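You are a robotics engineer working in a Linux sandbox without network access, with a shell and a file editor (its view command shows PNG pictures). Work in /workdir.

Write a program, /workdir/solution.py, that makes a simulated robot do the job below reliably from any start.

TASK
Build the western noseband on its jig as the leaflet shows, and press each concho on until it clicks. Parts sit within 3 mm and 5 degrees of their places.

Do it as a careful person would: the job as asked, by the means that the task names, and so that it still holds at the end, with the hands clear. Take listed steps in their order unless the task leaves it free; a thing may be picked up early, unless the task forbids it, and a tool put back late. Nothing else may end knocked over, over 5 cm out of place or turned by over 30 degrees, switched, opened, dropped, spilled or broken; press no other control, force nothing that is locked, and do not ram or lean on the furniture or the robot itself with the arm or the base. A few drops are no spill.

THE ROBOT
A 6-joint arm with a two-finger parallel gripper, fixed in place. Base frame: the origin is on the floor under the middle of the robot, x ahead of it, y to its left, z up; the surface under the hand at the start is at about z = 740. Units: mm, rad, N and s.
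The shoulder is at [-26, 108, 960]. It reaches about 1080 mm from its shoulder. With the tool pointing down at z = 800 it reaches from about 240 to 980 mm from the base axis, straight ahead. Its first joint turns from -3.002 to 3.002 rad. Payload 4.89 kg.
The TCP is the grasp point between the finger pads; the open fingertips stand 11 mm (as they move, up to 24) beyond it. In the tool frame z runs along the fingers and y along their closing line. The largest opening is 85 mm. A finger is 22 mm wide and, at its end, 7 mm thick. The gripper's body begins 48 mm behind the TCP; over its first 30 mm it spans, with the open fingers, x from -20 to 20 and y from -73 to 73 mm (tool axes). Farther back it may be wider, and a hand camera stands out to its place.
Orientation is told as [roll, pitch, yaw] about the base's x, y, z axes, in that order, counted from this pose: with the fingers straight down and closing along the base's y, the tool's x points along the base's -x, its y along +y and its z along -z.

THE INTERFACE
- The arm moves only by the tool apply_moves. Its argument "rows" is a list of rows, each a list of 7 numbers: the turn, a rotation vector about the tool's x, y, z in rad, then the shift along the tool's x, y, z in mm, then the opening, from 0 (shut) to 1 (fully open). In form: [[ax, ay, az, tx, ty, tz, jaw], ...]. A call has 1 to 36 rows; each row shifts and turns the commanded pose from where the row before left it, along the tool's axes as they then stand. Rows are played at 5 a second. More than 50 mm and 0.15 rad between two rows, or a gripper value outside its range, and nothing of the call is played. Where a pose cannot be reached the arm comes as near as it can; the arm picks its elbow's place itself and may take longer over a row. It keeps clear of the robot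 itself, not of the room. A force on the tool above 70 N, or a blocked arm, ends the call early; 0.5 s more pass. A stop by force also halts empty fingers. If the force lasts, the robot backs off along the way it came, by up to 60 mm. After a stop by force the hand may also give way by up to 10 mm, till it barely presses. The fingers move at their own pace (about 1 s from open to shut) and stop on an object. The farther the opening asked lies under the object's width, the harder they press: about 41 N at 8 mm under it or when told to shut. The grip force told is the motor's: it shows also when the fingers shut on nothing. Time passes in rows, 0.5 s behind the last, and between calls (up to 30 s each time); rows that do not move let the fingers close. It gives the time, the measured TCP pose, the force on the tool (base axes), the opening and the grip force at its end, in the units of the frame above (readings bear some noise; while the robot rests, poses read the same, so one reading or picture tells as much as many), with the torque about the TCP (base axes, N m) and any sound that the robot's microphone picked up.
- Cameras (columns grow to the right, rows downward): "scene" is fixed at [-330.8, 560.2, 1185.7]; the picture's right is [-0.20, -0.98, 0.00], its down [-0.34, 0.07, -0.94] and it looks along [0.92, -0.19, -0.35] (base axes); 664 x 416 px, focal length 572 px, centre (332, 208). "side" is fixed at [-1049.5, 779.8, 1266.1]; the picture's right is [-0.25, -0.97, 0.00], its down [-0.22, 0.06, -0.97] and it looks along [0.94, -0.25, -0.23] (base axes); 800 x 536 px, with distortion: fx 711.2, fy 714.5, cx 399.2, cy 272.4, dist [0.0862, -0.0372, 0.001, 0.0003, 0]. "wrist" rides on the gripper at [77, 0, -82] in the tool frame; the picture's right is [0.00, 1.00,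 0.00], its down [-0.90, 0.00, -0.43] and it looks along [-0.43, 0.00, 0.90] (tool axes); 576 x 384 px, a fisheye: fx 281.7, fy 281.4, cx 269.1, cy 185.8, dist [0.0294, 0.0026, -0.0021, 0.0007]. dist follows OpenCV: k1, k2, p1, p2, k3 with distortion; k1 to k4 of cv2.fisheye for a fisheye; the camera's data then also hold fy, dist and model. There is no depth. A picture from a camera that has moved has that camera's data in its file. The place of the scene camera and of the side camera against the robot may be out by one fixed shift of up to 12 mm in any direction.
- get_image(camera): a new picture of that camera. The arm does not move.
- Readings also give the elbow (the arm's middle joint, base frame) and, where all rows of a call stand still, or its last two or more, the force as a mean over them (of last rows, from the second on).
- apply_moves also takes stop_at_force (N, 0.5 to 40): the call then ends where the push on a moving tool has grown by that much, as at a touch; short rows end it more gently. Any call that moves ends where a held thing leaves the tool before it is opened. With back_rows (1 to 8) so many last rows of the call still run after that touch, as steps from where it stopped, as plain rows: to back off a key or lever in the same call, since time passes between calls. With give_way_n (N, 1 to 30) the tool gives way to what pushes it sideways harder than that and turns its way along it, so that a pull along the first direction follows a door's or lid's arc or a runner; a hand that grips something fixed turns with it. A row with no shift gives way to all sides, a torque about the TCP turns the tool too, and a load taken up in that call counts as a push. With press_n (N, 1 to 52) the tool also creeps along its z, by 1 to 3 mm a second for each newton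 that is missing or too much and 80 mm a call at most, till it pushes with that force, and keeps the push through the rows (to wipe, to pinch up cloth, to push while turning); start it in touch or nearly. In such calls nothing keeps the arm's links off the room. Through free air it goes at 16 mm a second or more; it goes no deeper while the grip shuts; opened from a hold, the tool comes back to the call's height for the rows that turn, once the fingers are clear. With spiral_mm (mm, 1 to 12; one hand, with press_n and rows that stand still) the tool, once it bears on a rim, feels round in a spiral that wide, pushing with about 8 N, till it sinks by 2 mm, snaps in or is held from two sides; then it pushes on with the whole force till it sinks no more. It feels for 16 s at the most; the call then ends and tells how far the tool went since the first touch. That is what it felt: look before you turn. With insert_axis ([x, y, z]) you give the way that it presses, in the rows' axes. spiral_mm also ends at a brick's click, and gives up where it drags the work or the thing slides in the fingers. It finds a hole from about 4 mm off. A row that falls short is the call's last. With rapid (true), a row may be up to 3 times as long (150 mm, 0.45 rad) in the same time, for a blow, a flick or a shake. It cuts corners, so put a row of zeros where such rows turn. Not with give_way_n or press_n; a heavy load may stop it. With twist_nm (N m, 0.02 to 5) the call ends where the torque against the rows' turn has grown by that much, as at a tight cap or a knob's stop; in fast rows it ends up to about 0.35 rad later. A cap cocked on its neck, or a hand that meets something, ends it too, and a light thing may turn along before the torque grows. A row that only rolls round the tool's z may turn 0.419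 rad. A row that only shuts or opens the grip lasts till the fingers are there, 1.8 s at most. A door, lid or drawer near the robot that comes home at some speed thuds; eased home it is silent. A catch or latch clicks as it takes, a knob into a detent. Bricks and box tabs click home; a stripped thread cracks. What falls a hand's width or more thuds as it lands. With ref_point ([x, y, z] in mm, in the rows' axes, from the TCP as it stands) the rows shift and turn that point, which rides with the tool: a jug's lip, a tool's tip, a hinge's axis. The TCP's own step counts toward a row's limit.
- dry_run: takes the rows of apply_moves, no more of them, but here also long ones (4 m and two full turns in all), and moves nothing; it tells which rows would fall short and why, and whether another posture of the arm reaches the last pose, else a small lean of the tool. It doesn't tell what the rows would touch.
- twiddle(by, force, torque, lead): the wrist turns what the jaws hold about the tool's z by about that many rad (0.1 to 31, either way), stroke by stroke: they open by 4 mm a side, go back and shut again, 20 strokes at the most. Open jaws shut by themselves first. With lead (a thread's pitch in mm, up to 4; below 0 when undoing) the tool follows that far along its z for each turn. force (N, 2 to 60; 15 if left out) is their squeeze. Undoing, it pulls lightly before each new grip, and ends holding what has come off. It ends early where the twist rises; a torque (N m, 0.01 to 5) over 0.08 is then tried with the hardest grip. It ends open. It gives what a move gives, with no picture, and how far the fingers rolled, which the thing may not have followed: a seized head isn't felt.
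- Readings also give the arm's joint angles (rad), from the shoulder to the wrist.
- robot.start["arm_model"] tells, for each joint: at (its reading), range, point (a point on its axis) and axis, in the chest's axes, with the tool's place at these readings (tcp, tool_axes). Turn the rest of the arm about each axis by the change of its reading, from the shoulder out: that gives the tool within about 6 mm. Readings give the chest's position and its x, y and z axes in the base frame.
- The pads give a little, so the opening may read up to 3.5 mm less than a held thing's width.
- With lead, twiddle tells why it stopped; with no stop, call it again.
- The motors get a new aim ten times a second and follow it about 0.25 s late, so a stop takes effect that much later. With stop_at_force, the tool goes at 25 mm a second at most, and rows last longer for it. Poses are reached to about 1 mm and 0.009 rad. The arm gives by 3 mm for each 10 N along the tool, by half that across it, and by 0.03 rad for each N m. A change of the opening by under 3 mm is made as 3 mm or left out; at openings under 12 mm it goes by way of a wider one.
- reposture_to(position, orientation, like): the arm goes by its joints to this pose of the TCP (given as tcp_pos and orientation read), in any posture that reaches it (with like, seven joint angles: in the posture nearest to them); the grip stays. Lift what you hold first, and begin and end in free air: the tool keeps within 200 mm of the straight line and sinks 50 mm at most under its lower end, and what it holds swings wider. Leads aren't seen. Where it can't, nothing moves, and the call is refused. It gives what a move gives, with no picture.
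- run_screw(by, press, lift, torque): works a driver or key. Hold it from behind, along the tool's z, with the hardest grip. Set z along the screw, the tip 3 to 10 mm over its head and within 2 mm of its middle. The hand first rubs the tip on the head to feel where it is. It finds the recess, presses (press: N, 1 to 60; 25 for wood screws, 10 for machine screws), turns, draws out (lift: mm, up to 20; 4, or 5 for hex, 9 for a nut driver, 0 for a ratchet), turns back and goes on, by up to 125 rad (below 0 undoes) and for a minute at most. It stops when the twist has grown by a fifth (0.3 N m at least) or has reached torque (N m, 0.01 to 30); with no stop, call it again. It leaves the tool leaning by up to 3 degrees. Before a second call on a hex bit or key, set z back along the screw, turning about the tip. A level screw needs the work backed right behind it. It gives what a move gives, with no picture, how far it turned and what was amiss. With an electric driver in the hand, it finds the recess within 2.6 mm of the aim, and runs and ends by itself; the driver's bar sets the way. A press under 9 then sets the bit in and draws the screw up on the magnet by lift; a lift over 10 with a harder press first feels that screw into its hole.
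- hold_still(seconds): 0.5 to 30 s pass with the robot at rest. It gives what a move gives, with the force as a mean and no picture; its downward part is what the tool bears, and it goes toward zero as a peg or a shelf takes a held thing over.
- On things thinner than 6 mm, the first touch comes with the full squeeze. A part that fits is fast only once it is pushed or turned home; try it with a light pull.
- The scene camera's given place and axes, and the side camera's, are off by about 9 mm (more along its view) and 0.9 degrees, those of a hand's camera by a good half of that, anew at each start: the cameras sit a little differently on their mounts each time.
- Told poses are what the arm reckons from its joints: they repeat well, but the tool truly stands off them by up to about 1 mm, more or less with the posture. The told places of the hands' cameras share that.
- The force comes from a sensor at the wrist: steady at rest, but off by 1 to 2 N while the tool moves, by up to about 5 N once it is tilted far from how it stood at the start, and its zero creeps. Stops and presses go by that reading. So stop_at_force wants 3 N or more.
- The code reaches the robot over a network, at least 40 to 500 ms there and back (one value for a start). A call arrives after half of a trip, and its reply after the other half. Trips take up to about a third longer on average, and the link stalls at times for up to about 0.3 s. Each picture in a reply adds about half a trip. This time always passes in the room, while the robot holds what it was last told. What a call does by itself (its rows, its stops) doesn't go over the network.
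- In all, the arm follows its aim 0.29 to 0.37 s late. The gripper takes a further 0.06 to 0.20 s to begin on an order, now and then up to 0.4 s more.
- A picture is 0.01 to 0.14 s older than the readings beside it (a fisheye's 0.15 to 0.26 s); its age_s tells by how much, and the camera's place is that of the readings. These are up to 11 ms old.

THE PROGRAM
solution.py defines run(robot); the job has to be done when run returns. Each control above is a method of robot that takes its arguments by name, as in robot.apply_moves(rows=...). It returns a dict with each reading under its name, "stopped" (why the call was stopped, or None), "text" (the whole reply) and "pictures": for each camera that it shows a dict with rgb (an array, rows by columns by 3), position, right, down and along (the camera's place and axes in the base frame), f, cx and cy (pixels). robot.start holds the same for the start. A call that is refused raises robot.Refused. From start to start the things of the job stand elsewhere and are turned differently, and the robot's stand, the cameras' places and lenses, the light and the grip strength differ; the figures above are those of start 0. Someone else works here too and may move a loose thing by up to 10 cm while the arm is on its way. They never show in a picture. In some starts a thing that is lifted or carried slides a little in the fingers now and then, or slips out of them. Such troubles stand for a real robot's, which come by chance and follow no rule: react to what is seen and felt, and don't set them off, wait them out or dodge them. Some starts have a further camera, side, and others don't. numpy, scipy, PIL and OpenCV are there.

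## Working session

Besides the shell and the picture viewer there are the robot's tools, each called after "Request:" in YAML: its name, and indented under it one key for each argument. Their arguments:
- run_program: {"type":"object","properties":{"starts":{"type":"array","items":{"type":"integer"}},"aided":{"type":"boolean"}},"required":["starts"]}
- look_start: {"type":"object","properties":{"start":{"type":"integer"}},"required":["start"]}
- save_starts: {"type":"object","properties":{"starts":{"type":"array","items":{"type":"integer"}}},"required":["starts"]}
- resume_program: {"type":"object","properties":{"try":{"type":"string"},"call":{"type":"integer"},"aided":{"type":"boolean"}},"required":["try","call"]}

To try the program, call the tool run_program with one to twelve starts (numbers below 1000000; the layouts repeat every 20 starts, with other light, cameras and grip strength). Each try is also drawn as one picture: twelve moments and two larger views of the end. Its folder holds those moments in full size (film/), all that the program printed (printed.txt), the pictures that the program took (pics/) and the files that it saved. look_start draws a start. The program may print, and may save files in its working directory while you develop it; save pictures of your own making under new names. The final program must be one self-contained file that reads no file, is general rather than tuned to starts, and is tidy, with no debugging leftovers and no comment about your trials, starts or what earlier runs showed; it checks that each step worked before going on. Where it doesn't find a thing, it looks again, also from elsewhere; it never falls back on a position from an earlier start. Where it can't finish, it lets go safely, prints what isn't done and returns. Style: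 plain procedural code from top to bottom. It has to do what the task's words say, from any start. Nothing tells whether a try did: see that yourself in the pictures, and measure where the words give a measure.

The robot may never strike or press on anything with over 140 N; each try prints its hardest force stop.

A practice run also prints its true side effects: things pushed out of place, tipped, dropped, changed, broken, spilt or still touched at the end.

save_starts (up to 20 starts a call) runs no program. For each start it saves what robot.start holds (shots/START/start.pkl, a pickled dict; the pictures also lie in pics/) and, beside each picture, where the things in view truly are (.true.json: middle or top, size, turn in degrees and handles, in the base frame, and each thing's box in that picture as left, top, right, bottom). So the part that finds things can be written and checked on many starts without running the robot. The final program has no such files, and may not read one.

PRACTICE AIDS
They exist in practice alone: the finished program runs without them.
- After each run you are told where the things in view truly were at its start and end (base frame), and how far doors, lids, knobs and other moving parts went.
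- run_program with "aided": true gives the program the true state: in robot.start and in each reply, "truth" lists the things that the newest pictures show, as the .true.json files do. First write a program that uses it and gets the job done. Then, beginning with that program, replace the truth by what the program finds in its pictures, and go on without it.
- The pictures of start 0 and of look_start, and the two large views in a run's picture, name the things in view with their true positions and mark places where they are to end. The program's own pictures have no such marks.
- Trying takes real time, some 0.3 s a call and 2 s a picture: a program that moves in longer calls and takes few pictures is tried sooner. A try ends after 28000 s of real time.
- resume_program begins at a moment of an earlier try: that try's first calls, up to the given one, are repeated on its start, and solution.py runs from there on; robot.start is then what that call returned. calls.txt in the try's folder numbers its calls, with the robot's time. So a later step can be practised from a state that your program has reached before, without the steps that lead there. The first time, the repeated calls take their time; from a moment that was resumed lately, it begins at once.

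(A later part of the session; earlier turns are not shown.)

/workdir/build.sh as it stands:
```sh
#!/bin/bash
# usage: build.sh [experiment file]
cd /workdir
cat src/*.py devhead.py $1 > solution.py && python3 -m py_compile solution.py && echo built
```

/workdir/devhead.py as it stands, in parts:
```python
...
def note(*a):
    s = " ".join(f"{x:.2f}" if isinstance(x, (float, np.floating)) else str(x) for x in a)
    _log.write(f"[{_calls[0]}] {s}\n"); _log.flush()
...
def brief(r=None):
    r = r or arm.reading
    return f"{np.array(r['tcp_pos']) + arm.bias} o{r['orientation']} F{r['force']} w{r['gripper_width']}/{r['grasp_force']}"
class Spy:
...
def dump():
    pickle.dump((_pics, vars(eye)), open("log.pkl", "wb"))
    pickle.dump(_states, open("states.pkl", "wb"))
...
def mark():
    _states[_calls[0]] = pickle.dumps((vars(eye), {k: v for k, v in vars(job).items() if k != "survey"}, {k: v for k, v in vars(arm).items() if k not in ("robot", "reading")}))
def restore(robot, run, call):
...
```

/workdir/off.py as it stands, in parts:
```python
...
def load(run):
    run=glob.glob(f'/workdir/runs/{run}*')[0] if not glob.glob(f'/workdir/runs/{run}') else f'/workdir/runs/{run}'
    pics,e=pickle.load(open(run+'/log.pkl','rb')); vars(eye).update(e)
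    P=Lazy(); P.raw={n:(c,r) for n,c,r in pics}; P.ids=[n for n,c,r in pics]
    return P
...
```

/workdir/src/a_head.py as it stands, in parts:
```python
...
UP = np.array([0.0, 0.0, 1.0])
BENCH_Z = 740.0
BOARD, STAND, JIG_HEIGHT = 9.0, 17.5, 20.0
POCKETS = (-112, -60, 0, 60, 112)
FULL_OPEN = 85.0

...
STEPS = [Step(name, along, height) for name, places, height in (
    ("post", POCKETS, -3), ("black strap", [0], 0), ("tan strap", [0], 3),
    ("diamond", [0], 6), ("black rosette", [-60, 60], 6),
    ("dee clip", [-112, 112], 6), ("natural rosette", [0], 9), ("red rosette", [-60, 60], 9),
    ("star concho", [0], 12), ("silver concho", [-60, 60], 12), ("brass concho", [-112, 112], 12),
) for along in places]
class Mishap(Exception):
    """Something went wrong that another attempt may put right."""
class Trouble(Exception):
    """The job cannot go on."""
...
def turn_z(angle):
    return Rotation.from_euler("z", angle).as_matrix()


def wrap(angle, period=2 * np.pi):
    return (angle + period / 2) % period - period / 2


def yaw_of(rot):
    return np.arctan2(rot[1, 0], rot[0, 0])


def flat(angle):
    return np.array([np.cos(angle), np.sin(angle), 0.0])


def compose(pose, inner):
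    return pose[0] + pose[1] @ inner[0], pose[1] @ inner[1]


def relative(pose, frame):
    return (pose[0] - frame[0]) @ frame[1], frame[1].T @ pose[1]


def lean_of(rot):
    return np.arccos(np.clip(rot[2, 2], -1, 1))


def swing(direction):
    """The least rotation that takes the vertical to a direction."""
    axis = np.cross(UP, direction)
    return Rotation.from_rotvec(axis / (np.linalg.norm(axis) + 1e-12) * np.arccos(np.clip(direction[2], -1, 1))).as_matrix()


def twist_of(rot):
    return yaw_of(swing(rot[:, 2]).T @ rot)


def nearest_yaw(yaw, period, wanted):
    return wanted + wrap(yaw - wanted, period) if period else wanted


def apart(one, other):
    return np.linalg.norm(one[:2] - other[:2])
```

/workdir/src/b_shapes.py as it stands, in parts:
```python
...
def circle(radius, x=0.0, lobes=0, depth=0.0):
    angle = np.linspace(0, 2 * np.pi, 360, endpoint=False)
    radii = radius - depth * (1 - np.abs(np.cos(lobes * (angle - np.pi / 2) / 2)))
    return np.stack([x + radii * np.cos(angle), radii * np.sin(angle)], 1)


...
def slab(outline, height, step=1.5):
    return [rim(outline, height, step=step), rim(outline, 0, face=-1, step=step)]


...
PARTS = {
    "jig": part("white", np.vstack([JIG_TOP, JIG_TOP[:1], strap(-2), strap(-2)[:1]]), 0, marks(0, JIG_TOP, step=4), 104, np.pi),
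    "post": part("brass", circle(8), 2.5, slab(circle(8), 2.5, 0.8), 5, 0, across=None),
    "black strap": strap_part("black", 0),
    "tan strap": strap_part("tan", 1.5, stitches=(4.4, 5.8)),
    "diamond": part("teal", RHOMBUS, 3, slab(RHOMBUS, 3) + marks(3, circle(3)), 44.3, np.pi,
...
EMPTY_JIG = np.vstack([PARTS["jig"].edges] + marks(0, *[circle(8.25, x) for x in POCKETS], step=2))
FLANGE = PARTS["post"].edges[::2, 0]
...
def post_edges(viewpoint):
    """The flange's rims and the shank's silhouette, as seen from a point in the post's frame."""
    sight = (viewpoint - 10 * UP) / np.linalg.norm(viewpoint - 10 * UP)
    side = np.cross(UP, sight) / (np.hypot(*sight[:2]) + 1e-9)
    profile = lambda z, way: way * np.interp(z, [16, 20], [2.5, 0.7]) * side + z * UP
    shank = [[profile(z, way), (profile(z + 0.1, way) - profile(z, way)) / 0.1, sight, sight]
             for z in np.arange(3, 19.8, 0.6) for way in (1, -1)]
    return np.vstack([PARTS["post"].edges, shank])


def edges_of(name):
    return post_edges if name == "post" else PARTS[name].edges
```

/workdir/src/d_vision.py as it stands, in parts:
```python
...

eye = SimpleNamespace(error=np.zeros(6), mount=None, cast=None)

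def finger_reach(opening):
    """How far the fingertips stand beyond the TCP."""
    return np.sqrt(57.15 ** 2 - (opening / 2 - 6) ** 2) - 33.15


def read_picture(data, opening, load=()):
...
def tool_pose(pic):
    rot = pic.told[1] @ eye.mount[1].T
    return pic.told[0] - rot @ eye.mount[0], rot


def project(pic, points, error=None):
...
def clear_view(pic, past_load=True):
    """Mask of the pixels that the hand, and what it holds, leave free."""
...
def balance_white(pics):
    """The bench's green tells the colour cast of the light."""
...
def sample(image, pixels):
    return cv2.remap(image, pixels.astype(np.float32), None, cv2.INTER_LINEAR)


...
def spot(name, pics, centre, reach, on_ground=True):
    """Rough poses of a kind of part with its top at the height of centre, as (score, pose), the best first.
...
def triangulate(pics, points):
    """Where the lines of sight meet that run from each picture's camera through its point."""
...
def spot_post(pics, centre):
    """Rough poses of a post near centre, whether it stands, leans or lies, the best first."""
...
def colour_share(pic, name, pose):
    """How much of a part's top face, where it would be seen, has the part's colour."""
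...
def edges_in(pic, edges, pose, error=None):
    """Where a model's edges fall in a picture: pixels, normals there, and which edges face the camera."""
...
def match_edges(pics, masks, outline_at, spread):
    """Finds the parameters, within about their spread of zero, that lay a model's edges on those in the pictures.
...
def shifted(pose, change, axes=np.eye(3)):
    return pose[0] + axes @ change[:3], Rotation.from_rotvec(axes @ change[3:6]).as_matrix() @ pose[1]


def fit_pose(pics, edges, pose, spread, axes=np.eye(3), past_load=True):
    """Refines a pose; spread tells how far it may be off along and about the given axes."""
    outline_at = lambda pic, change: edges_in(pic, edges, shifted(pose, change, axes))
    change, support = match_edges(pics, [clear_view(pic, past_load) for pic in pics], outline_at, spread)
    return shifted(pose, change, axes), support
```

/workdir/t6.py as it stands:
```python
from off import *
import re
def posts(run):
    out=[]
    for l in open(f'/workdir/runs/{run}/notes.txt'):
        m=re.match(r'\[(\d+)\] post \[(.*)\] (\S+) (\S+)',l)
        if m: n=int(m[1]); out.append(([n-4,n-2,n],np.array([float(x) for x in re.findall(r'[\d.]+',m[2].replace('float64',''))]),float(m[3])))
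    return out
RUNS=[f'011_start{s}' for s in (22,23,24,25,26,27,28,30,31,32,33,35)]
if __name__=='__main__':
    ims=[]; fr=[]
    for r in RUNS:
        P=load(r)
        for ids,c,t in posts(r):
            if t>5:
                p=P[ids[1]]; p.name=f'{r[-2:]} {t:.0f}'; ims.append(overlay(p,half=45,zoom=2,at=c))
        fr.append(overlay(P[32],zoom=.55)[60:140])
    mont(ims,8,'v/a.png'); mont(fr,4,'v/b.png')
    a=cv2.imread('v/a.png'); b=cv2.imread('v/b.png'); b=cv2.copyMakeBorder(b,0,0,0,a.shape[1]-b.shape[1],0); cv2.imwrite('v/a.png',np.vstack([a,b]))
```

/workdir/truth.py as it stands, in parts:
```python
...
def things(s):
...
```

```bash
cd /workdir && python3 - <<'E'
s=open('src/b_shapes.py').read()
s=s.replace('slab(circle(8), 2.5, 0.8)','slab(circle(7.9), 2.3, 0.8)').replace("[16, 20], [2.5, 0.7]","[16, 20], [2.35, 0.7]")
open('src/b_shapes.py','w').write(s)
E
cat > src/c_arm.py <<'E'
# ---------------------------------------------------------------- the arm

HAND_DOWN = np.diag([-1.0, 1.0, -1.0])
arm = SimpleNamespace()


def pointing(yaw, pitch=0.0):
    """The tool's axes when it faces along yaw, its camera behind it. Pitch swings the fingers toward the camera."""
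    return Rotation.from_euler("yz", [pitch, yaw]).as_matrix() @ HAND_DOWN


def heading(position):
    return np.arctan2(position[1] - arm.pivot[1], position[0] - arm.pivot[0])


def attitude(position, rot):
    """The tool's lean, as two angles in its own level axes, and its yaw within the range of the wrist."""
    yaw = nearest_yaw(twist_of(rot @ HAND_DOWN), 2 * np.pi, heading(position) - 0.2)
    return np.r_[Rotation.from_matrix(turn_z(-yaw) @ rot @ HAND_DOWN).as_rotvec()[:2], yaw]


def measured():
    rot = Rotation.from_euler("xyz", arm.reading["orientation"]).as_matrix() @ HAND_DOWN
    return np.array(arm.reading["tcp_pos"], float) + arm.bias, rot


def rows_to(position, rot, step):
    start, end = attitude(arm.position, arm.rot), attitude(position, rot)
    count = int(np.ceil(max(np.linalg.norm(position - arm.position) / step, np.linalg.norm(end - start) / 0.13, 1)))
    rows, before = [], arm.rot
    for *lean, yaw in np.linspace(start, end, count + 1)[1:]:
        after = turn_z(yaw) @ Rotation.from_rotvec([*lean, 0]).as_matrix() @ HAND_DOWN
        turn, shift = Rotation.from_matrix(before.T @ after).as_rotvec(), (position - arm.position) / count @ before
        rows.append(np.r_[turn, shift, arm.opening / FULL_OPEN].tolist())
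        before = after
    return rows


def move(position=None, rot=None, opening=None, step=40.0, rest=0, touch=None):
    """Moves in a straight line; what is left out stays as it is. Tells whether a touch of that force ended the move."""
    start = arm.position
    position, rot = start if position is None else position, arm.rot if rot is None else rot
    arm.opening = arm.opening if opening is None else min(opening, FULL_OPEN)
    rows = rows_to(position, rot, step) + rest * [[0.0] * 6 + [arm.opening / FULL_OPEN]]
    for first in range(0, len(rows), 36):
        arm.reading = arm.robot.apply_moves(rows=rows[first:first + 36], **({"stop_at_force": touch} if touch else {}))
        arm.clicked |= any(sound in arm.reading["text"] for sound in ("snap", "click"))
        if arm.reading["stopped"]:
            break
    stopped = arm.reading["stopped"] or ""
    arm.position, arm.rot = position, rot
    if touch and "force" in stopped:
        way = (position - start) / np.linalg.norm(position - start)
        arm.position = start + way * (way @ (measured()[0] - start))
    elif stopped or "out of reach" in arm.reading["text"]:
        arm.position, arm.rot = measured()
    if arm.load and ("left the tool" in stopped or arm.reading["gripper_width"] < 2):
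        raise Mishap("the part slipped out of the fingers")
    if stopped and not touch:
        raise Mishap("the arm was stopped: " + stopped)
    return bool(stopped)


def settle(position, tolerance=0.4, tries=3):
    """Nudges the tool until it reads the wanted place."""
    for _ in range(tries):
        miss = position - measured()[0]
        if np.linalg.norm(miss * [1, 1, 0.5]) < tolerance:
            return
        arm.position = position - 0.8 * miss
        move(position, rest=1)


def reachable(position, rot):
    return "fall short" not in arm.robot.dry_run(rows=rows_to(position, rot, 100.0))["text"]


def look():
    data = arm.robot.get_image(camera="wrist")["pictures"]["wrist"]
    pic = read_picture(data, arm.reading["gripper_width"], arm.load)
    arm.bias = arm.bias + 0.3 * (tool_pose(pic)[0] - measured()[0])
    return pic


def wake(robot):
    arm.robot, arm.reading, arm.bias = robot, robot.start, np.zeros(3)
    arm.pivot = np.array(robot.start["arm_model"]["point"][0][:2])
    arm.position, arm.rot = measured()
    arm.opening, arm.load, arm.clicked = FULL_OPEN, [], False
    eye.error, eye.cast = np.zeros(6), None


E
python3 - <<'E'
s=open('/workdir/src/d_vision.py').read()
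s=s.replace('eye = SimpleNamespace(error=np.zeros(6), mount=None, cast=None)','''MOUNT = np.array([77.0, 0.0, -82.0]), Rotation.from_euler("zy", [90, -25.5], degrees=True).as_matrix()
eye = SimpleNamespace()''').replace('eye.mount','MOUNT')
open('/workdir/src/d_vision.py','w').write(s)
E
cat > src/e_find.py <<'E'
# ---------------------------------------------------------------- finding the jig and the parts

WORK_CENTRE, WORK_REACH = (560.0, 420.0), 520.0
job = SimpleNamespace()


def travel(position, rot=None, opening=None, rest=2):
    """Rises clear of everything on the bench, then goes to a place."""
    if arm.position[2] < job.bench + 66:
        move(np.r_[arm.position[:2], job.bench + 70], step=20)
    move(position, rot, opening, rest=rest)


def look_at(point, yaw, height, opening=None):
    """A picture with the tool at a height over the bench, as nearly above a point as the arm reaches."""
    excess = max(0, apart(point, arm.pivot) - 930 + height / 4)
    travel(np.r_[point[:2], job.bench + height] - excess * flat(heading(point)), pointing(yaw), opening)
    return look()


def sweep(turn=0.0):
    """Pictures of the whole work area from well above it."""
    return [look_at(np.r_[arm.pivot, 0] + radius * flat(bearing), bearing, 200)
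            for radius, bearings in ((560, (72, 50, 28, 6)), (780, (8, 26, 44, 62)))
            for bearing in np.radians(bearings) + turn]


def spot_jig(pics):
    found = spot("jig", pics, np.r_[WORK_CENTRE, job.bench + JIG_HEIGHT], WORK_REACH)
    return found[0][1] if found and found[0][0] > 0.55 else None


def calibrate(rough):
    """Finds how the hand camera really sits by looking at the jig from several sides. Returns the jig's pose, or None."""
    views = []
    for turn, pitch, distance in ((0, 0, 150), (-90, 0, 130), (-90, 20, 70), (0, -20, 80), (0, 25, 70),
                                  (90, 0, 80), (90, 0, 140)):
        rot = pointing(heading(rough[0]) + np.radians(turn), np.radians(pitch))
        move(rough[0] - distance * rot[:, 2], rot, rest=2)
        pic = look()
        seen, support = fit_pose([pic], EMPTY_JIG, rough, [9, 9, 8, 0.015, 0.015, 0.04])
        if support[0] < 0.5:
            return None
        pixels, normals, shown = edges_in(pic, EMPTY_JIG, seen)
        shown &= sample(clear_view(pic), pixels[None])[0] > 0
        views.append((pic, EMPTY_JIG[shown, 0], pixels[shown], normals[shown]))
    jig_at = lambda guess: shifted(rough, np.r_[guess[:3], 0, 0, guess[3]])

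    def misses(guess):
        position, rot = jig_at(guess)
        return np.concatenate([((project(pic, position + points @ rot.T, guess[4:]) - pixels) * normals).sum(1)
                               for pic, points, pixels, normals in views])

    guess = least_squares(misses, np.r_[0, 0, 0, 0, eye.error], x_scale="jac", loss="soft_l1").x
    pics = [view[0] for view in views]
    outline_at = lambda pic, change: edges_in(pic, EMPTY_JIG, jig_at(guess + change), (guess + change)[4:])
    change, support = match_edges(pics, [clear_view(pic) for pic in pics], outline_at,
                                  [1.5, 1.5, 1.5, 0.005, 1.5, 1.5, 1.5, 0.008, 0.008, 0.008])
    note("calibration", np.std(misses(guess)), (guess + change)[4:7], support)
    if support.min() < 0.6:
        return None
    eye.error = (guess + change)[4:]
    return jig_at(guess + change)


def find_front():
    """Turns the jig's frame so that its y axis points away from the side that bears the label."""
    position, rot = job.jig
    rot = rot if rot[:, 1] @ flat(heading(position)) > 0 else rot @ turn_z(np.pi)
    pic = look_at(position - 70 * rot[:, 1], yaw_of(rot) + np.pi / 2, 85)
    along, down = np.meshgrid(np.arange(-120, 121, 1), np.arange(-13, -6))
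    level = sample(pic.rgb.mean(2), project(pic, position + np.stack([along, 0 * along - 52, down], -1) @ rot.T))
    lettering = np.abs(level[:, 3:] - level[:, :-3]).mean(0)
    contrast = lettering[abs(along[0, 3:]) < 35].mean() / lettering[abs(along[0, 3:]) > 60].mean()
    note("front", contrast)
    job.jig = position, rot if contrast > 2 else rot @ turn_z(np.pi)


def survey():
    """Looks over the bench, calibrates the camera and finds the jig."""
    for turn in (0.0, 0.1, -0.1, 0.0):
        job.pics, job.leads = sweep(turn), {}
        balance_white(job.pics)
        rough = spot_jig(job.pics)
        job.jig = rough and calibrate(rough)
        if job.jig:
            job.bench = job.jig[0][2] - JIG_HEIGHT
            find_front()
            return
    raise Trouble("the jig was not found")


def jig_is_still(pic):
    jig, support = fit_pose([pic], PARTS["jig"].edges, job.jig, [1.5, 1.5, 0, 0, 0, 0.008])
    shift, turn = relative(jig, job.jig)
    note("jig", shift, np.degrees(yaw_of(turn)), support)
    return support[0] > 0.55 and abs(shift[0]) < 1.5 and abs(shift[1]) + 112 * abs(yaw_of(turn)) < 1.0


def find_jig_again():
    for turn in (None, 0.0, 0.1):
        across = nearest_yaw(yaw_of(job.jig[1]) + np.pi / 2, np.pi, heading(job.jig[0]))
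        pics = [look_at(job.jig[0] + shift * flat(across), across, 200) for shift in (-50, 50)] if turn is None else sweep(turn)
        rough = spot_jig(pics)
        if rough:
            rough = rough[0], turn_z(nearest_yaw(yaw_of(rough[1]), np.pi, yaw_of(job.jig[1])))
            pics = [look_at(rough[0] + shift * rough[1][:, 0], across, 130) for shift in (-70, 70)]
            jig, support = fit_pose(pics, PARTS["jig"].edges, rough, [4, 4, 0, 0, 0, 0.04])
            note("jig again", jig[0], np.degrees(yaw_of(jig[1])), support)
            if support.min() > 0.55:
                job.jig = jig
                return
    raise Trouble("the jig was moved and not found again")


def seat_of(step):
    outward = np.pi if step.name == "dee clip" and step.along < 0 else 0
    return compose(job.jig, (np.array([step.along, 0.0, step.height]), turn_z(outward)))


def is_built_in(name, position):
    """Whether what shows at a place is a part of like colour that already sits on the jig."""
    return any(PARTS[step.name].colour == PARTS[name].colour and apart(seat_of(step)[0], position) < 9 for step in job.done)


def candidates(name, pics, centre, reach, on_ground=True):
    """Rough poses of the loose parts of a kind that show in pictures taken from well above."""
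    shape = PARTS[name]
    centre = np.r_[centre[:2], job.bench + (BOARD if name == "post" else STAND) + shape.height]
    found = spot(name, pics, centre, reach, on_ground)
    if shape.across is None and len(pics) > 1:
        found += [hit for pic in pics for hit in spot(name, [pic], centre, reach, on_ground)]
    kept = []
    for score, pose in sorted(found, key=lambda hit: -hit[0]):
        if all(apart(pose[0], other[0]) > shape.size + 8 for _, other in kept) and not is_built_in(name, pose[0]):
            kept.append((score, pose))
    note("candidates", name, [(round(float(s), 2), *p[0][:2].astype(int).tolist()) for s, p in kept[:9]])
    return [pose for score, pose in kept[:9] if score > 0.45 * kept[0][0]]


def guesses(name, pics, rough):
    """Poses from which to start fitting a part that should lie near a rough pose."""
    shape = PARTS[name]
    if name == "post":
        return spot_post(pics, rough[0] + 6 * rough[1][:, 2])
    poses, top = [rough], rough[0] + shape.height * UP
    for _ in range(2):
        hits = [spot(name, [pic], top, 22, on_ground=False)[:1] for pic in pics]
        if not all(hits):
            break
        top = triangulate(pics, [hit[0][1][0] + shape.height * UP for hit in hits])
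        poses[1:] = [(top - shape.height * UP, max(hits, key=lambda hit: hit[0][0])[0][1][1] if shape.across else rough[1])]
    turns = np.arange(3) * shape.period / 3 if shape.period and not shape.across else [0]
    return [(position, rot @ turn_z(turn)) for position, rot in poses for turn in turns]


def best_fit(name, pics, starts):
    """The pose that suits the pictures best, and how well it does in the poorer of them."""
    shape = PARTS[name]
    turn = 0.06 if shape.across else shape.period / 6
    fits = []
    for start in starts:
        for lean in (0.12,) if lean_of(start[1]) > 0.05 else (0.0, min(0.12, 8 / shape.size)):
            pose, support = fit_pose(pics, edges_of(name), start, [2, 2, 2, lean, lean, turn], start[1])
            resting = lean == 0 or (name == "post" and abs(lean_of(pose[1]) - POST_LYING) < 0.1)
            fits.append((support.mean() + 0.04 * resting, support.min(), pose))
    _, support, pose = max(fits, key=lambda fit: fit[0], default=(0, 0, None))
    return pose, support


def examine(name, rough, yaw):
    """Looks at a part from two sides, the second time along yaw. Returns its pose, or None if it is not there."""
    shape = PARTS[name]
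    height, opening = (130, FULL_OPEN) if shape.size > 100 else (72, max(50, shape.width + 30))
    side = yaw + np.radians(75) * (1 if wrap(heading(rough[0]) - yaw) > 0 else -1)
    pics = [look_at(rough[0] - 35 * (name == "post") * flat(way), way, height, opening) for way in (side, yaw)]
    pose, support = best_fit(name, pics, guesses(name, pics, rough))
    if pose and support < 0.55 and name != "post":
        lean = min(0.45, 8 / shape.size)
        leaning = [shifted(pose, np.r_[0, 0, 0, lean * flat(way)]) for way in np.arange(6) * np.pi / 3]
        pose, support = best_fit(name, pics, [pose] + leaning)
    colour = pose and max(colour_share(pic, name, pose) for pic in pics)
    note("examine", name, pose and (pose[0], round(np.degrees(twist_of(pose[1])), 1), round(np.degrees(lean_of(pose[1])), 1)), support, colour)
    if support < 0.42 or colour < 0.4 or pose[0][2] < job.bench - 4 or is_built_in(name, pose[0]):
        return None
    return pose


def leads(name, near):
    """Rough poses worth a close look: those round a place or known from before, then from new looks all over."""
    def around(point):
        pics = [look_at(point + shift * flat(heading(point)), heading(point), 190, FULL_OPEN) for shift in (-20, 60)]
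        found = candidates(name, pics, point, 170, on_ground=apart(point, job.jig[0]) > 300)
        return sorted(found[:4], key=lambda pose: apart(pose[0], point))

    if near is not None:
        yield from around(near)
    for turn in (None, 0.0, 0.1, -0.1):
        if turn is not None:
            move(opening=FULL_OPEN)
            job.pics, job.leads = sweep(turn), {}
        if name not in job.leads:
            job.leads[name] = candidates(name, job.pics, WORK_CENTRE, WORK_REACH, on_ground=not turn)
            if name == "post":
                job.leads[name].sort(key=lambda pose: -heading(pose[0]))
        known = job.leads[name]
        for rank in range(len(known)):
            rough = known.pop(0)
            yield rough
            if turn is None and rank == 0:
                yield from around(rough[0])


def find(step, near=None):
    """The pose of a loose part for a step."""
    for rough in leads(step.name, near):
        pose = examine(step.name, rough, grip_yaw(step, rough))
        if pose:
            known = job.leads.get(step.name, [])
            known[:] = [other for other in known if apart(other[0], pose[0]) > 16]
            return pose
    raise Trouble(f"no {step.name} was found")


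E
cat > src/f_handle.py <<'E'
# ---------------------------------------------------------------- picking and placing

def grip_yaw(step, pose, choice=0):
    """The tool's yaw for picking a part that suits both the place where it lies and the place where it goes."""
    shape, here, yaw, seat = PARTS[step.name], heading(pose[0]), twist_of(pose[1]), seat_of(step)
    if shape.across is None:
        return nearest_yaw(yaw + shape.period / 2, shape.period, here + (0, -1.5, 0.8, -0.8)[choice % 4])
    turn = wrap(yaw_of(seat[1]) - yaw, shape.period)
    options = [yaw + (-1) ** choice * shape.across + side for side in (np.pi / 2, -np.pi / 2)]
    return min(options, key=lambda option: wrap(option - here) ** 2 + 2 * wrap(option + turn - heading(seat[0])) ** 2)


def within_reach(tips, rot):
    """The tool's axes, pitched no more than the arm needs to get its fingertips to a place."""
    if apart(tips, arm.pivot) < 870:
        return rot
    outward = flat(heading(tips))
    for pitch in np.sign(rot[:, 0] @ outward) * np.radians([0, 4, 8, 12, 16, 20, 25]):
        pitched = rot @ Rotation.from_euler("y", pitch).as_matrix()
        if reachable(tips + 4 * outward + 50 * UP, pitched):
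            return pitched
    raise Trouble("a part lies out of reach")


def outline_in_hand(name, grip):
    """Points round a held part in the tool's frame, to keep it out of the search for other things."""
    shape = PARTS[name]
    outline = cv2.convexHull(shape.outline.astype(np.float32))[:, 0]
    outline = outline[::max(1, len(outline) // 24)]
    outline = outline + 2 * np.sign(outline)
    return np.vstack([grip[0] + np.c_[outline, np.full(len(outline), z)] @ grip[1].T for z in (-1, shape.height + 1)])


def grasp(name, pose, tips, rot, margin, to_ground=False):
    """Shuts the fingers with their tips at a place and lifts. Returns the part's pose in the tool's frame."""
    width = PARTS[name].width
    place = tips - finger_reach(width) * rot[:, 2]
    above = place - 22 * rot[:, 2]
    travel(np.r_[above[:2], max(above[2], job.bench + 70)], rot, width + 2 * margin, rest=0)
    if move(above, step=20, touch=4):
        raise Mishap("something is in the way of the fingers")
    settle(above, 0.8, 1)
    touched = move(place - 2 * to_ground * UP, step=5, rest=1, touch=4)
    if touched and np.linalg.norm(measured()[0] - place) > 2.8:
        raise Mishap("something is in the way of the fingers")
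    if not touched:
        settle(place, 0.6, 2)
    move(opening=0)
    note("gripped", name, brief(), place, touched)
    if not -3.5 < arm.reading["gripper_width"] - width < 2.5:
        move(opening=width + 2 * margin)
        raise Mishap("the fingers missed the part")
    grip = relative(pose, measured())
    grip[0][1] -= (grip[0] + grip[1] @ [PARTS[name].grip_x, 0, 10 * (name == "post")])[1]
    arm.load = [outline_in_hand(name, grip)]
    move(arm.position + 14 * UP, step=7)
    return grip


def pick(step, pose, choice):
    shape = PARTS[step.name]
    depth = 8.0 if step.name == "post" else 1.5 if "concho" in step.name else -1.2
    tips = pose[0] + pose[1] @ [shape.grip_x, 0, depth]
    if step.name == "post":
        tips[2] = max(tips[2], job.bench + BOARD + 1.5)
    rot = within_reach(tips, swing(pose[1][:, 2]) @ pointing(grip_yaw(step, pose, choice)))
    return grasp(step.name, pose, tips, rot, 9 if step.name == "post" else 7)


def release(margin):
    arm.load = []
    move(opening=arm.reading["gripper_width"] + 2 * margin)


def stand_up(pose):
    """Takes a post that lies or leans and stands it on the jig's top. Returns where it should then stand."""
    position, axis = pose[0], pose[1][:, 2]
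    ahead = flat(np.arctan2(axis[1], axis[0]))
    flange, tip = FLANGE @ pose[1].T, 20 * axis
    lowest = min(flange[:, 2].min(), tip[2] - 0.7)
    level = max(min(7 * axis[2], 16 * axis[2]) - 2.5, lowest)
    edge = (flange[flange[:, 2] > level - 2] @ ahead).max(initial=-20) + 1.5
    tips = position + level * UP + max(edge + 11, 12 * axis @ ahead) * ahead
    grip = grasp("post", pose, tips, pointing(np.arctan2(-axis[1], -axis[0])), 5, to_ground=level == lowest)

    pitch = np.clip(lean_of(pose[1]) - 0.3, 0, np.radians(68))
    corner, rot = hover_at_corner(grip, pitch)
    foot = grip[0] + FLANGE @ grip[1].T
    foot = rot @ foot[(foot @ rot[2]).argmin()]
    place = corner - foot - 8 * rot[:, 1] @ np.array([[0, -1, 0], [1, 0, 0], [0, 0, 0]]).T * 0
    move(place + 30 * UP, rot, rest=1)
    look()
    move(place - 6 * UP, step=4, touch=3.5)
    note("stand", measured()[0] - place, arm.reading["force"])
    release(6)
    look()
    move(arm.position - 15 * rot[:, 2] + 25 * UP, step=15)
    move(np.r_[arm.position[:2], job.bench + 85], pointing(heading(corner) - 1.0))
    return corner + 8 * flat(heading(corner) - 1.8), np.eye(3)


def hover_at_corner(grip, pitch):
    for _ in range(3):
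        yaw = heading(job.jig[0]) - 1.8
        corners = [compose(job.jig, (np.array([x, y, 0.0]), np.eye(3)))[0] for x in (-122, 122) for y in (-26, 26)]
        corner = max(corners, key=lambda point: point @ flat(yaw)) - 8 * flat(yaw)
        travel(corner + 58 * UP, pointing(yaw))
        if jig_is_still(look()):
            return corner, pointing(yaw, pitch)
        find_jig_again()
    raise Trouble("the jig does not stay in its place")


def tool_for(seat, grip, period, wanted):
    """The tool's pose that puts a held part on a seat, with its yaw as near to the wanted one as the part allows."""
    rot = seat[1] @ grip[1].T
    yaw = twist_of(rot @ HAND_DOWN)
    rot = turn_z(nearest_yaw(yaw, period, wanted) - yaw) @ rot
    return seat[0] - rot @ grip[0], rot


def check_grip(name, pic, grip):
    """Measures how a part sits in the fingers now."""
    tool, turn = tool_pose(pic), 0.04 if PARTS[name].period else 0
    fits = [fit_pose([pic], edges_of(name), compose(tool, grip), spread, tool[1], past_load=False)
            for spread in ([1, 0.3, 0.7, 0.005, 0.02, turn], [4, 0.5, 2, 0.02, 0.15, 2 * turn])]
    pose, support = fits[int(fits[1][1][0] > fits[0][1][0] + 0.05)]
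    new = relative(pose, tool)
    note("in hand", grip[0], new[0] - grip[0], np.degrees(Rotation.from_matrix(new[1] @ grip[1].T).as_rotvec()), fits[0][1], fits[1][1])
    return new


def hover_over(step, grip):
    """Carries a part to just above its seat and makes sure of the jig and of the grip. Returns the tool's pose for the seat."""
    period = PARTS[step.name].period
    for _ in range(3):
        seat = seat_of(step)
        wanted = nearest_yaw(yaw_of(seat[1]), np.pi, heading(seat[0]))
        if step.name == "post" or "strap" in step.name:
            wanted = heading(seat[0]) if step.name == "post" else attitude(arm.position, arm.rot)[2]
        goal, rot = tool_for(seat, grip, period, wanted)
        over = goal + (27 - step.height) * UP
        move(np.r_[arm.position[:2], max(over[2], arm.position[2])], step=15)
        if "strap" in step.name:
            move(over - 60 * flat(heading(over)), step=25)
            move(rot=rot)
        move(over, rot, step=25, rest=2)
        pic = look()
        if jig_is_still(pic):
            return tool_for(seat, check_grip(step.name, pic, grip), period, twist_of(rot @ HAND_DOWN))
        find_jig_again()
    raise Trouble("the jig does not stay in its place")


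def lower_onto(step, goal, rot):
    """Lowers a held part into its pocket or over its post, feeling round if it catches. Tells whether it got there."""
    entry, enough = (5, 1.4) if step.name == "post" else (19.5 - step.height, 3.6)
    for along, across in ((0, 0), (0, 0), (1.5, 0), (-1.5, 0), (0, 1.3), (0, -1.3), (3, 0), (-3, 0)):
        aim = goal + rot @ [along, across, 0]
        move(aim + entry * UP, rot, step=10, rest=1)
        settle(aim + entry * UP)
        for force in (7, 9):
            move(aim - 5 * UP, step=4, touch=force)
            note("down", (measured()[0] - goal) @ rot, arm.reading["force"])
            if measured()[0][2] - goal[2] < enough:
                return True
    move(goal + (entry + 6) * UP, step=10)
    return False


def press_home(seat):
    """Presses a concho with the shut fingers."""
    over = seat[0] + (PARTS["star concho"].height + finger_reach(0) + 10) * UP
    travel(over + 10 * UP, opening=0)
    move(over, rest=1)
    for force in (20, 35):
        if not arm.clicked:
            move(over - 26 * UP, step=4, touch=force)


def place(step, grip):
    goal, rot = hover_over(step, grip)
    arm.clicked = False
    if not lower_onto(step, goal, rot):
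        return False
    if "concho" in step.name:
        for force in (15, 21):
            if not arm.clicked:
                move(goal - 10 * UP, step=3, touch=force)
                note("press", force, measured()[0] - goal, arm.clicked)
    release(7)
    return True


def put_back(pose, grip):
    """Sets a held part down where it was taken from."""
    rot = pose[1] @ grip[1].T
    place = pose[0] - rot @ grip[0]
    move(np.r_[place[:2], arm.position[2]], rot, step=25)
    move(place - 4 * UP, step=5, touch=4)
    release(7)


def is_seated(step, pose):
    shift, turn = relative(pose, seat_of(step))
    twist = wrap(twist_of(turn), PARTS[step.name].period) if PARTS[step.name].period else 0
    note("seated?", shift, np.degrees(twist), np.degrees(lean_of(turn)))
    return np.hypot(*shift[:2]) < 1.8 and abs(shift[2]) < 1.9 and max(abs(twist), lean_of(turn)) < np.radians(4)


E
cat > src/g_job.py <<'E'
# ---------------------------------------------------------------- the job

def fit_part(step):
    """Carries out one step of the leaflet."""
    pose, near = None, None
    for attempt in range(8):
        try:
            pose = pose or find(step, near)
            near = pose[0]
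            if step.name == "post" and lean_of(pose[1]) > np.radians(25):
                expected = stand_up(pose)
            else:
                grip = pick(step, pose, job.blocked)
                if place(step, grip):
                    expected = seat_of(step)
                else:
                    put_back(pose, grip)
                    expected = pose
            near = expected[0]
            pose = examine(step.name, expected, heading(near) + 0.6 * np.sign(wrap(attitude(arm.position, arm.rot)[2] - heading(near))) * -1)
            if "concho" in step.name and pose and apart(pose[0], seat_of(step)[0]) < 2.5:
                is_seated(step, pose)
                if not arm.clicked:
                    press_home(seat_of(step))
                if arm.clicked:
                    return
            elif pose and is_seated(step, pose):
                return
        except Mishap as mishap:
            print(f"{step.name}: {mishap}")
            note("MISHAP", mishap)
            job.blocked += 1
            near, pose, arm.load = arm.position if arm.load else near, None, []
            move(arm.position + 10 * UP, step=10)
    raise Trouble(f"the {step.name} could not be fitted")


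def run(robot):
    wake(robot)
    job.bench, job.done = BENCH_Z, []
    try:
        survey()
        for step in STEPS:
            note("----", step); mark()
            job.blocked = 0
            fit_part(step)
            job.done.append(step)
        print("The noseband is complete.")
    except (Trouble, Mishap, robot.Refused) as trouble:
        print(f"Stopped: {trouble}. Not done:", ", ".join(step.name for step in STEPS if step not in job.done))
    travel(np.r_[arm.position[:2], job.bench + 200])
E
sed -i 's/^FULL_OPEN = 85.0/POST_LYING = np.radians(109)\nFULL_OPEN = 85.0/' src/a_head.py
cat > xfull.py <<'E'
_run = run
def run(robot):
    try:
        _run(Spy(robot))
        look_at(job.jig[0], nearest_yaw(yaw_of(job.jig[1]) + np.pi / 2, np.pi, heading(job.jig[0])), 110, 85)
    finally: dump()
E
sed -i 's/k != "survey"/k != "pics"/' devhead.py
cat > t9.py <<'E'
from t6 import *
import re
arm.pivot=np.array([60.,0]); job.done=[]
for r in RUNS:
    P=load(r); st=pickle.loads(list(pickle.load(open(f'runs/{r}/states.pkl','rb')).values())[0]); job.jig=st[1]['jig']; job.bench=st[1]['bench']
    look_at=lambda *a:P[32]
    import off; off.look_at=look_at
    find_front()
    t0=time.time(); c=candidates('post',[P[i] for i in P.ids[:8]],WORK_CENTRE,WORK_REACH)
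    print(r,len(c),round(time.time()-t0,1),[round(min(apart(p[0],t[1]) for p in c)) for t in posts(r)])
E
./build.sh xfull.py; timeout 500 python3 t9.py
```

```text
built
front 6.42
candidates post [(0.95, 729, 209), (0.95, 676, 352), (0.82, 330, 556), (0.79, 225, 729), (0.75, 290, 702), (0.72, 318, 650), (0.61, 252, 645), (0.4, 689, 370), (0.28, 413, 581)]
011_start22 7 9.3 [10, 4, 4, 2, 2]
front 12.21
candidates post [(0.96, 770, 213), (0.95, 822, 70), (0.83, 317, 497), (0.75, 273, 605), (0.74, 470, 468), (0.71, 412, 496), (0.58, 373, 440), (0.37, 829, 53), (0.34, 844, 60)]
011_start23 7 8.3 [5, 7, 1, 1, 0]
front 1.11
candidates post [(0.88, 710, 82), (0.85, 665, 220), (0.82, 360, 514), (0.76, 278, 592), (0.75, 210, 673), (0.7, 160, 586), (0.62, 252, 498), (0.28, 681, 210)]
011_start24 7 8.0 [6, 1, 4, 1, 1]
front 15.88
candidates post [(0.94, 785, 86), (0.93, 734, 230), (0.89, 324, 497), (0.77, 442, 513), (0.72, 232, 596), (0.72, 266, 669), (0.7, 302, 541)]
011_start25 7 8.2 [5, 3, 1, 2, 1]
front 10.53
candidates post [(0.96, 742, 110), (0.87, 696, 249), (0.83, 210, 673), (0.8, 356, 510), (0.79, 266, 606), (0.73, 232, 706), (0.67, 209, 604), (0.27, 714, 245)]
011_start26 7 7.7 [2, 1, 10, 1, 2]
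front 25.58
candidates post [(0.92, 769, 214), (0.89, 284, 532), (0.88, 822, 70), (0.79, 320, 561), (0.74, 450, 458), (0.58, 240, 577), (0.55, 374, 434), (0.35, 829, 54)]
011_start27 7 8.6 [2, 5, 1, 4, 0]
front 0.96
candidates post [(0.97, 793, 140), (0.96, 738, 276), (0.9, 205, 686), (0.78, 284, 601), (0.76, 392, 540), (0.71, 284, 706), (0.59, 260, 626), (0.31, 764, 276)]
011_start28 7 7.9 [3, 6, 2, 5, 2]
front 12.10
candidates post [(0.96, 705, 178), (0.91, 320, 437), (0.88, 768, 41), (0.78, 352, 409), (0.74, 364, 532), (0.7, 413, 449), (0.68, 273, 572)]
011_start30 7 7.9 [4, 5, 4, 4, 4]
front 16.62
candidates post [(0.93, 742, -30), (0.89, 294, 394), (0.89, 696, 113), (0.86, 312, 473), (0.8, 217, 462), (0.7, 190, 513), (0.65, 258, 429)]
011_start31 7 8.4 [7, 3, 0, 2, 5]
front 21.94
candidates post [(0.98, 704, 150), (0.9, 657, 289), (0.77, 373, 588), (0.72, 220, 637), (0.71, 216, 706), (0.71, 144, 664), (0.64, 237, 577), (0.27, 682, 290)]
011_start32 7 8.1 [10, 1, 0, 3, 4]
front 15.11
candidates post [(0.96, 600, 210), (0.93, 648, 69), (0.9, 233, 476), (0.85, 150, 532), (0.72, 194, 578), (0.71, 161, 617), (0.56, 174, 508)]
011_start33 7 7.5 [0, 1, 9, 12, 1]
front 11.66
candidates post [(0.89, 629, 256), (0.85, 246, 630), (0.84, 153, 713), (0.84, 681, 118), (0.78, 336, 536), (0.77, 100, 660), (0.76, 244, 566), (0.3, 645, 246), (0.25, 141, 729)]
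011_start35 7 7.8 [2, 5, 1, 1, 2]
```

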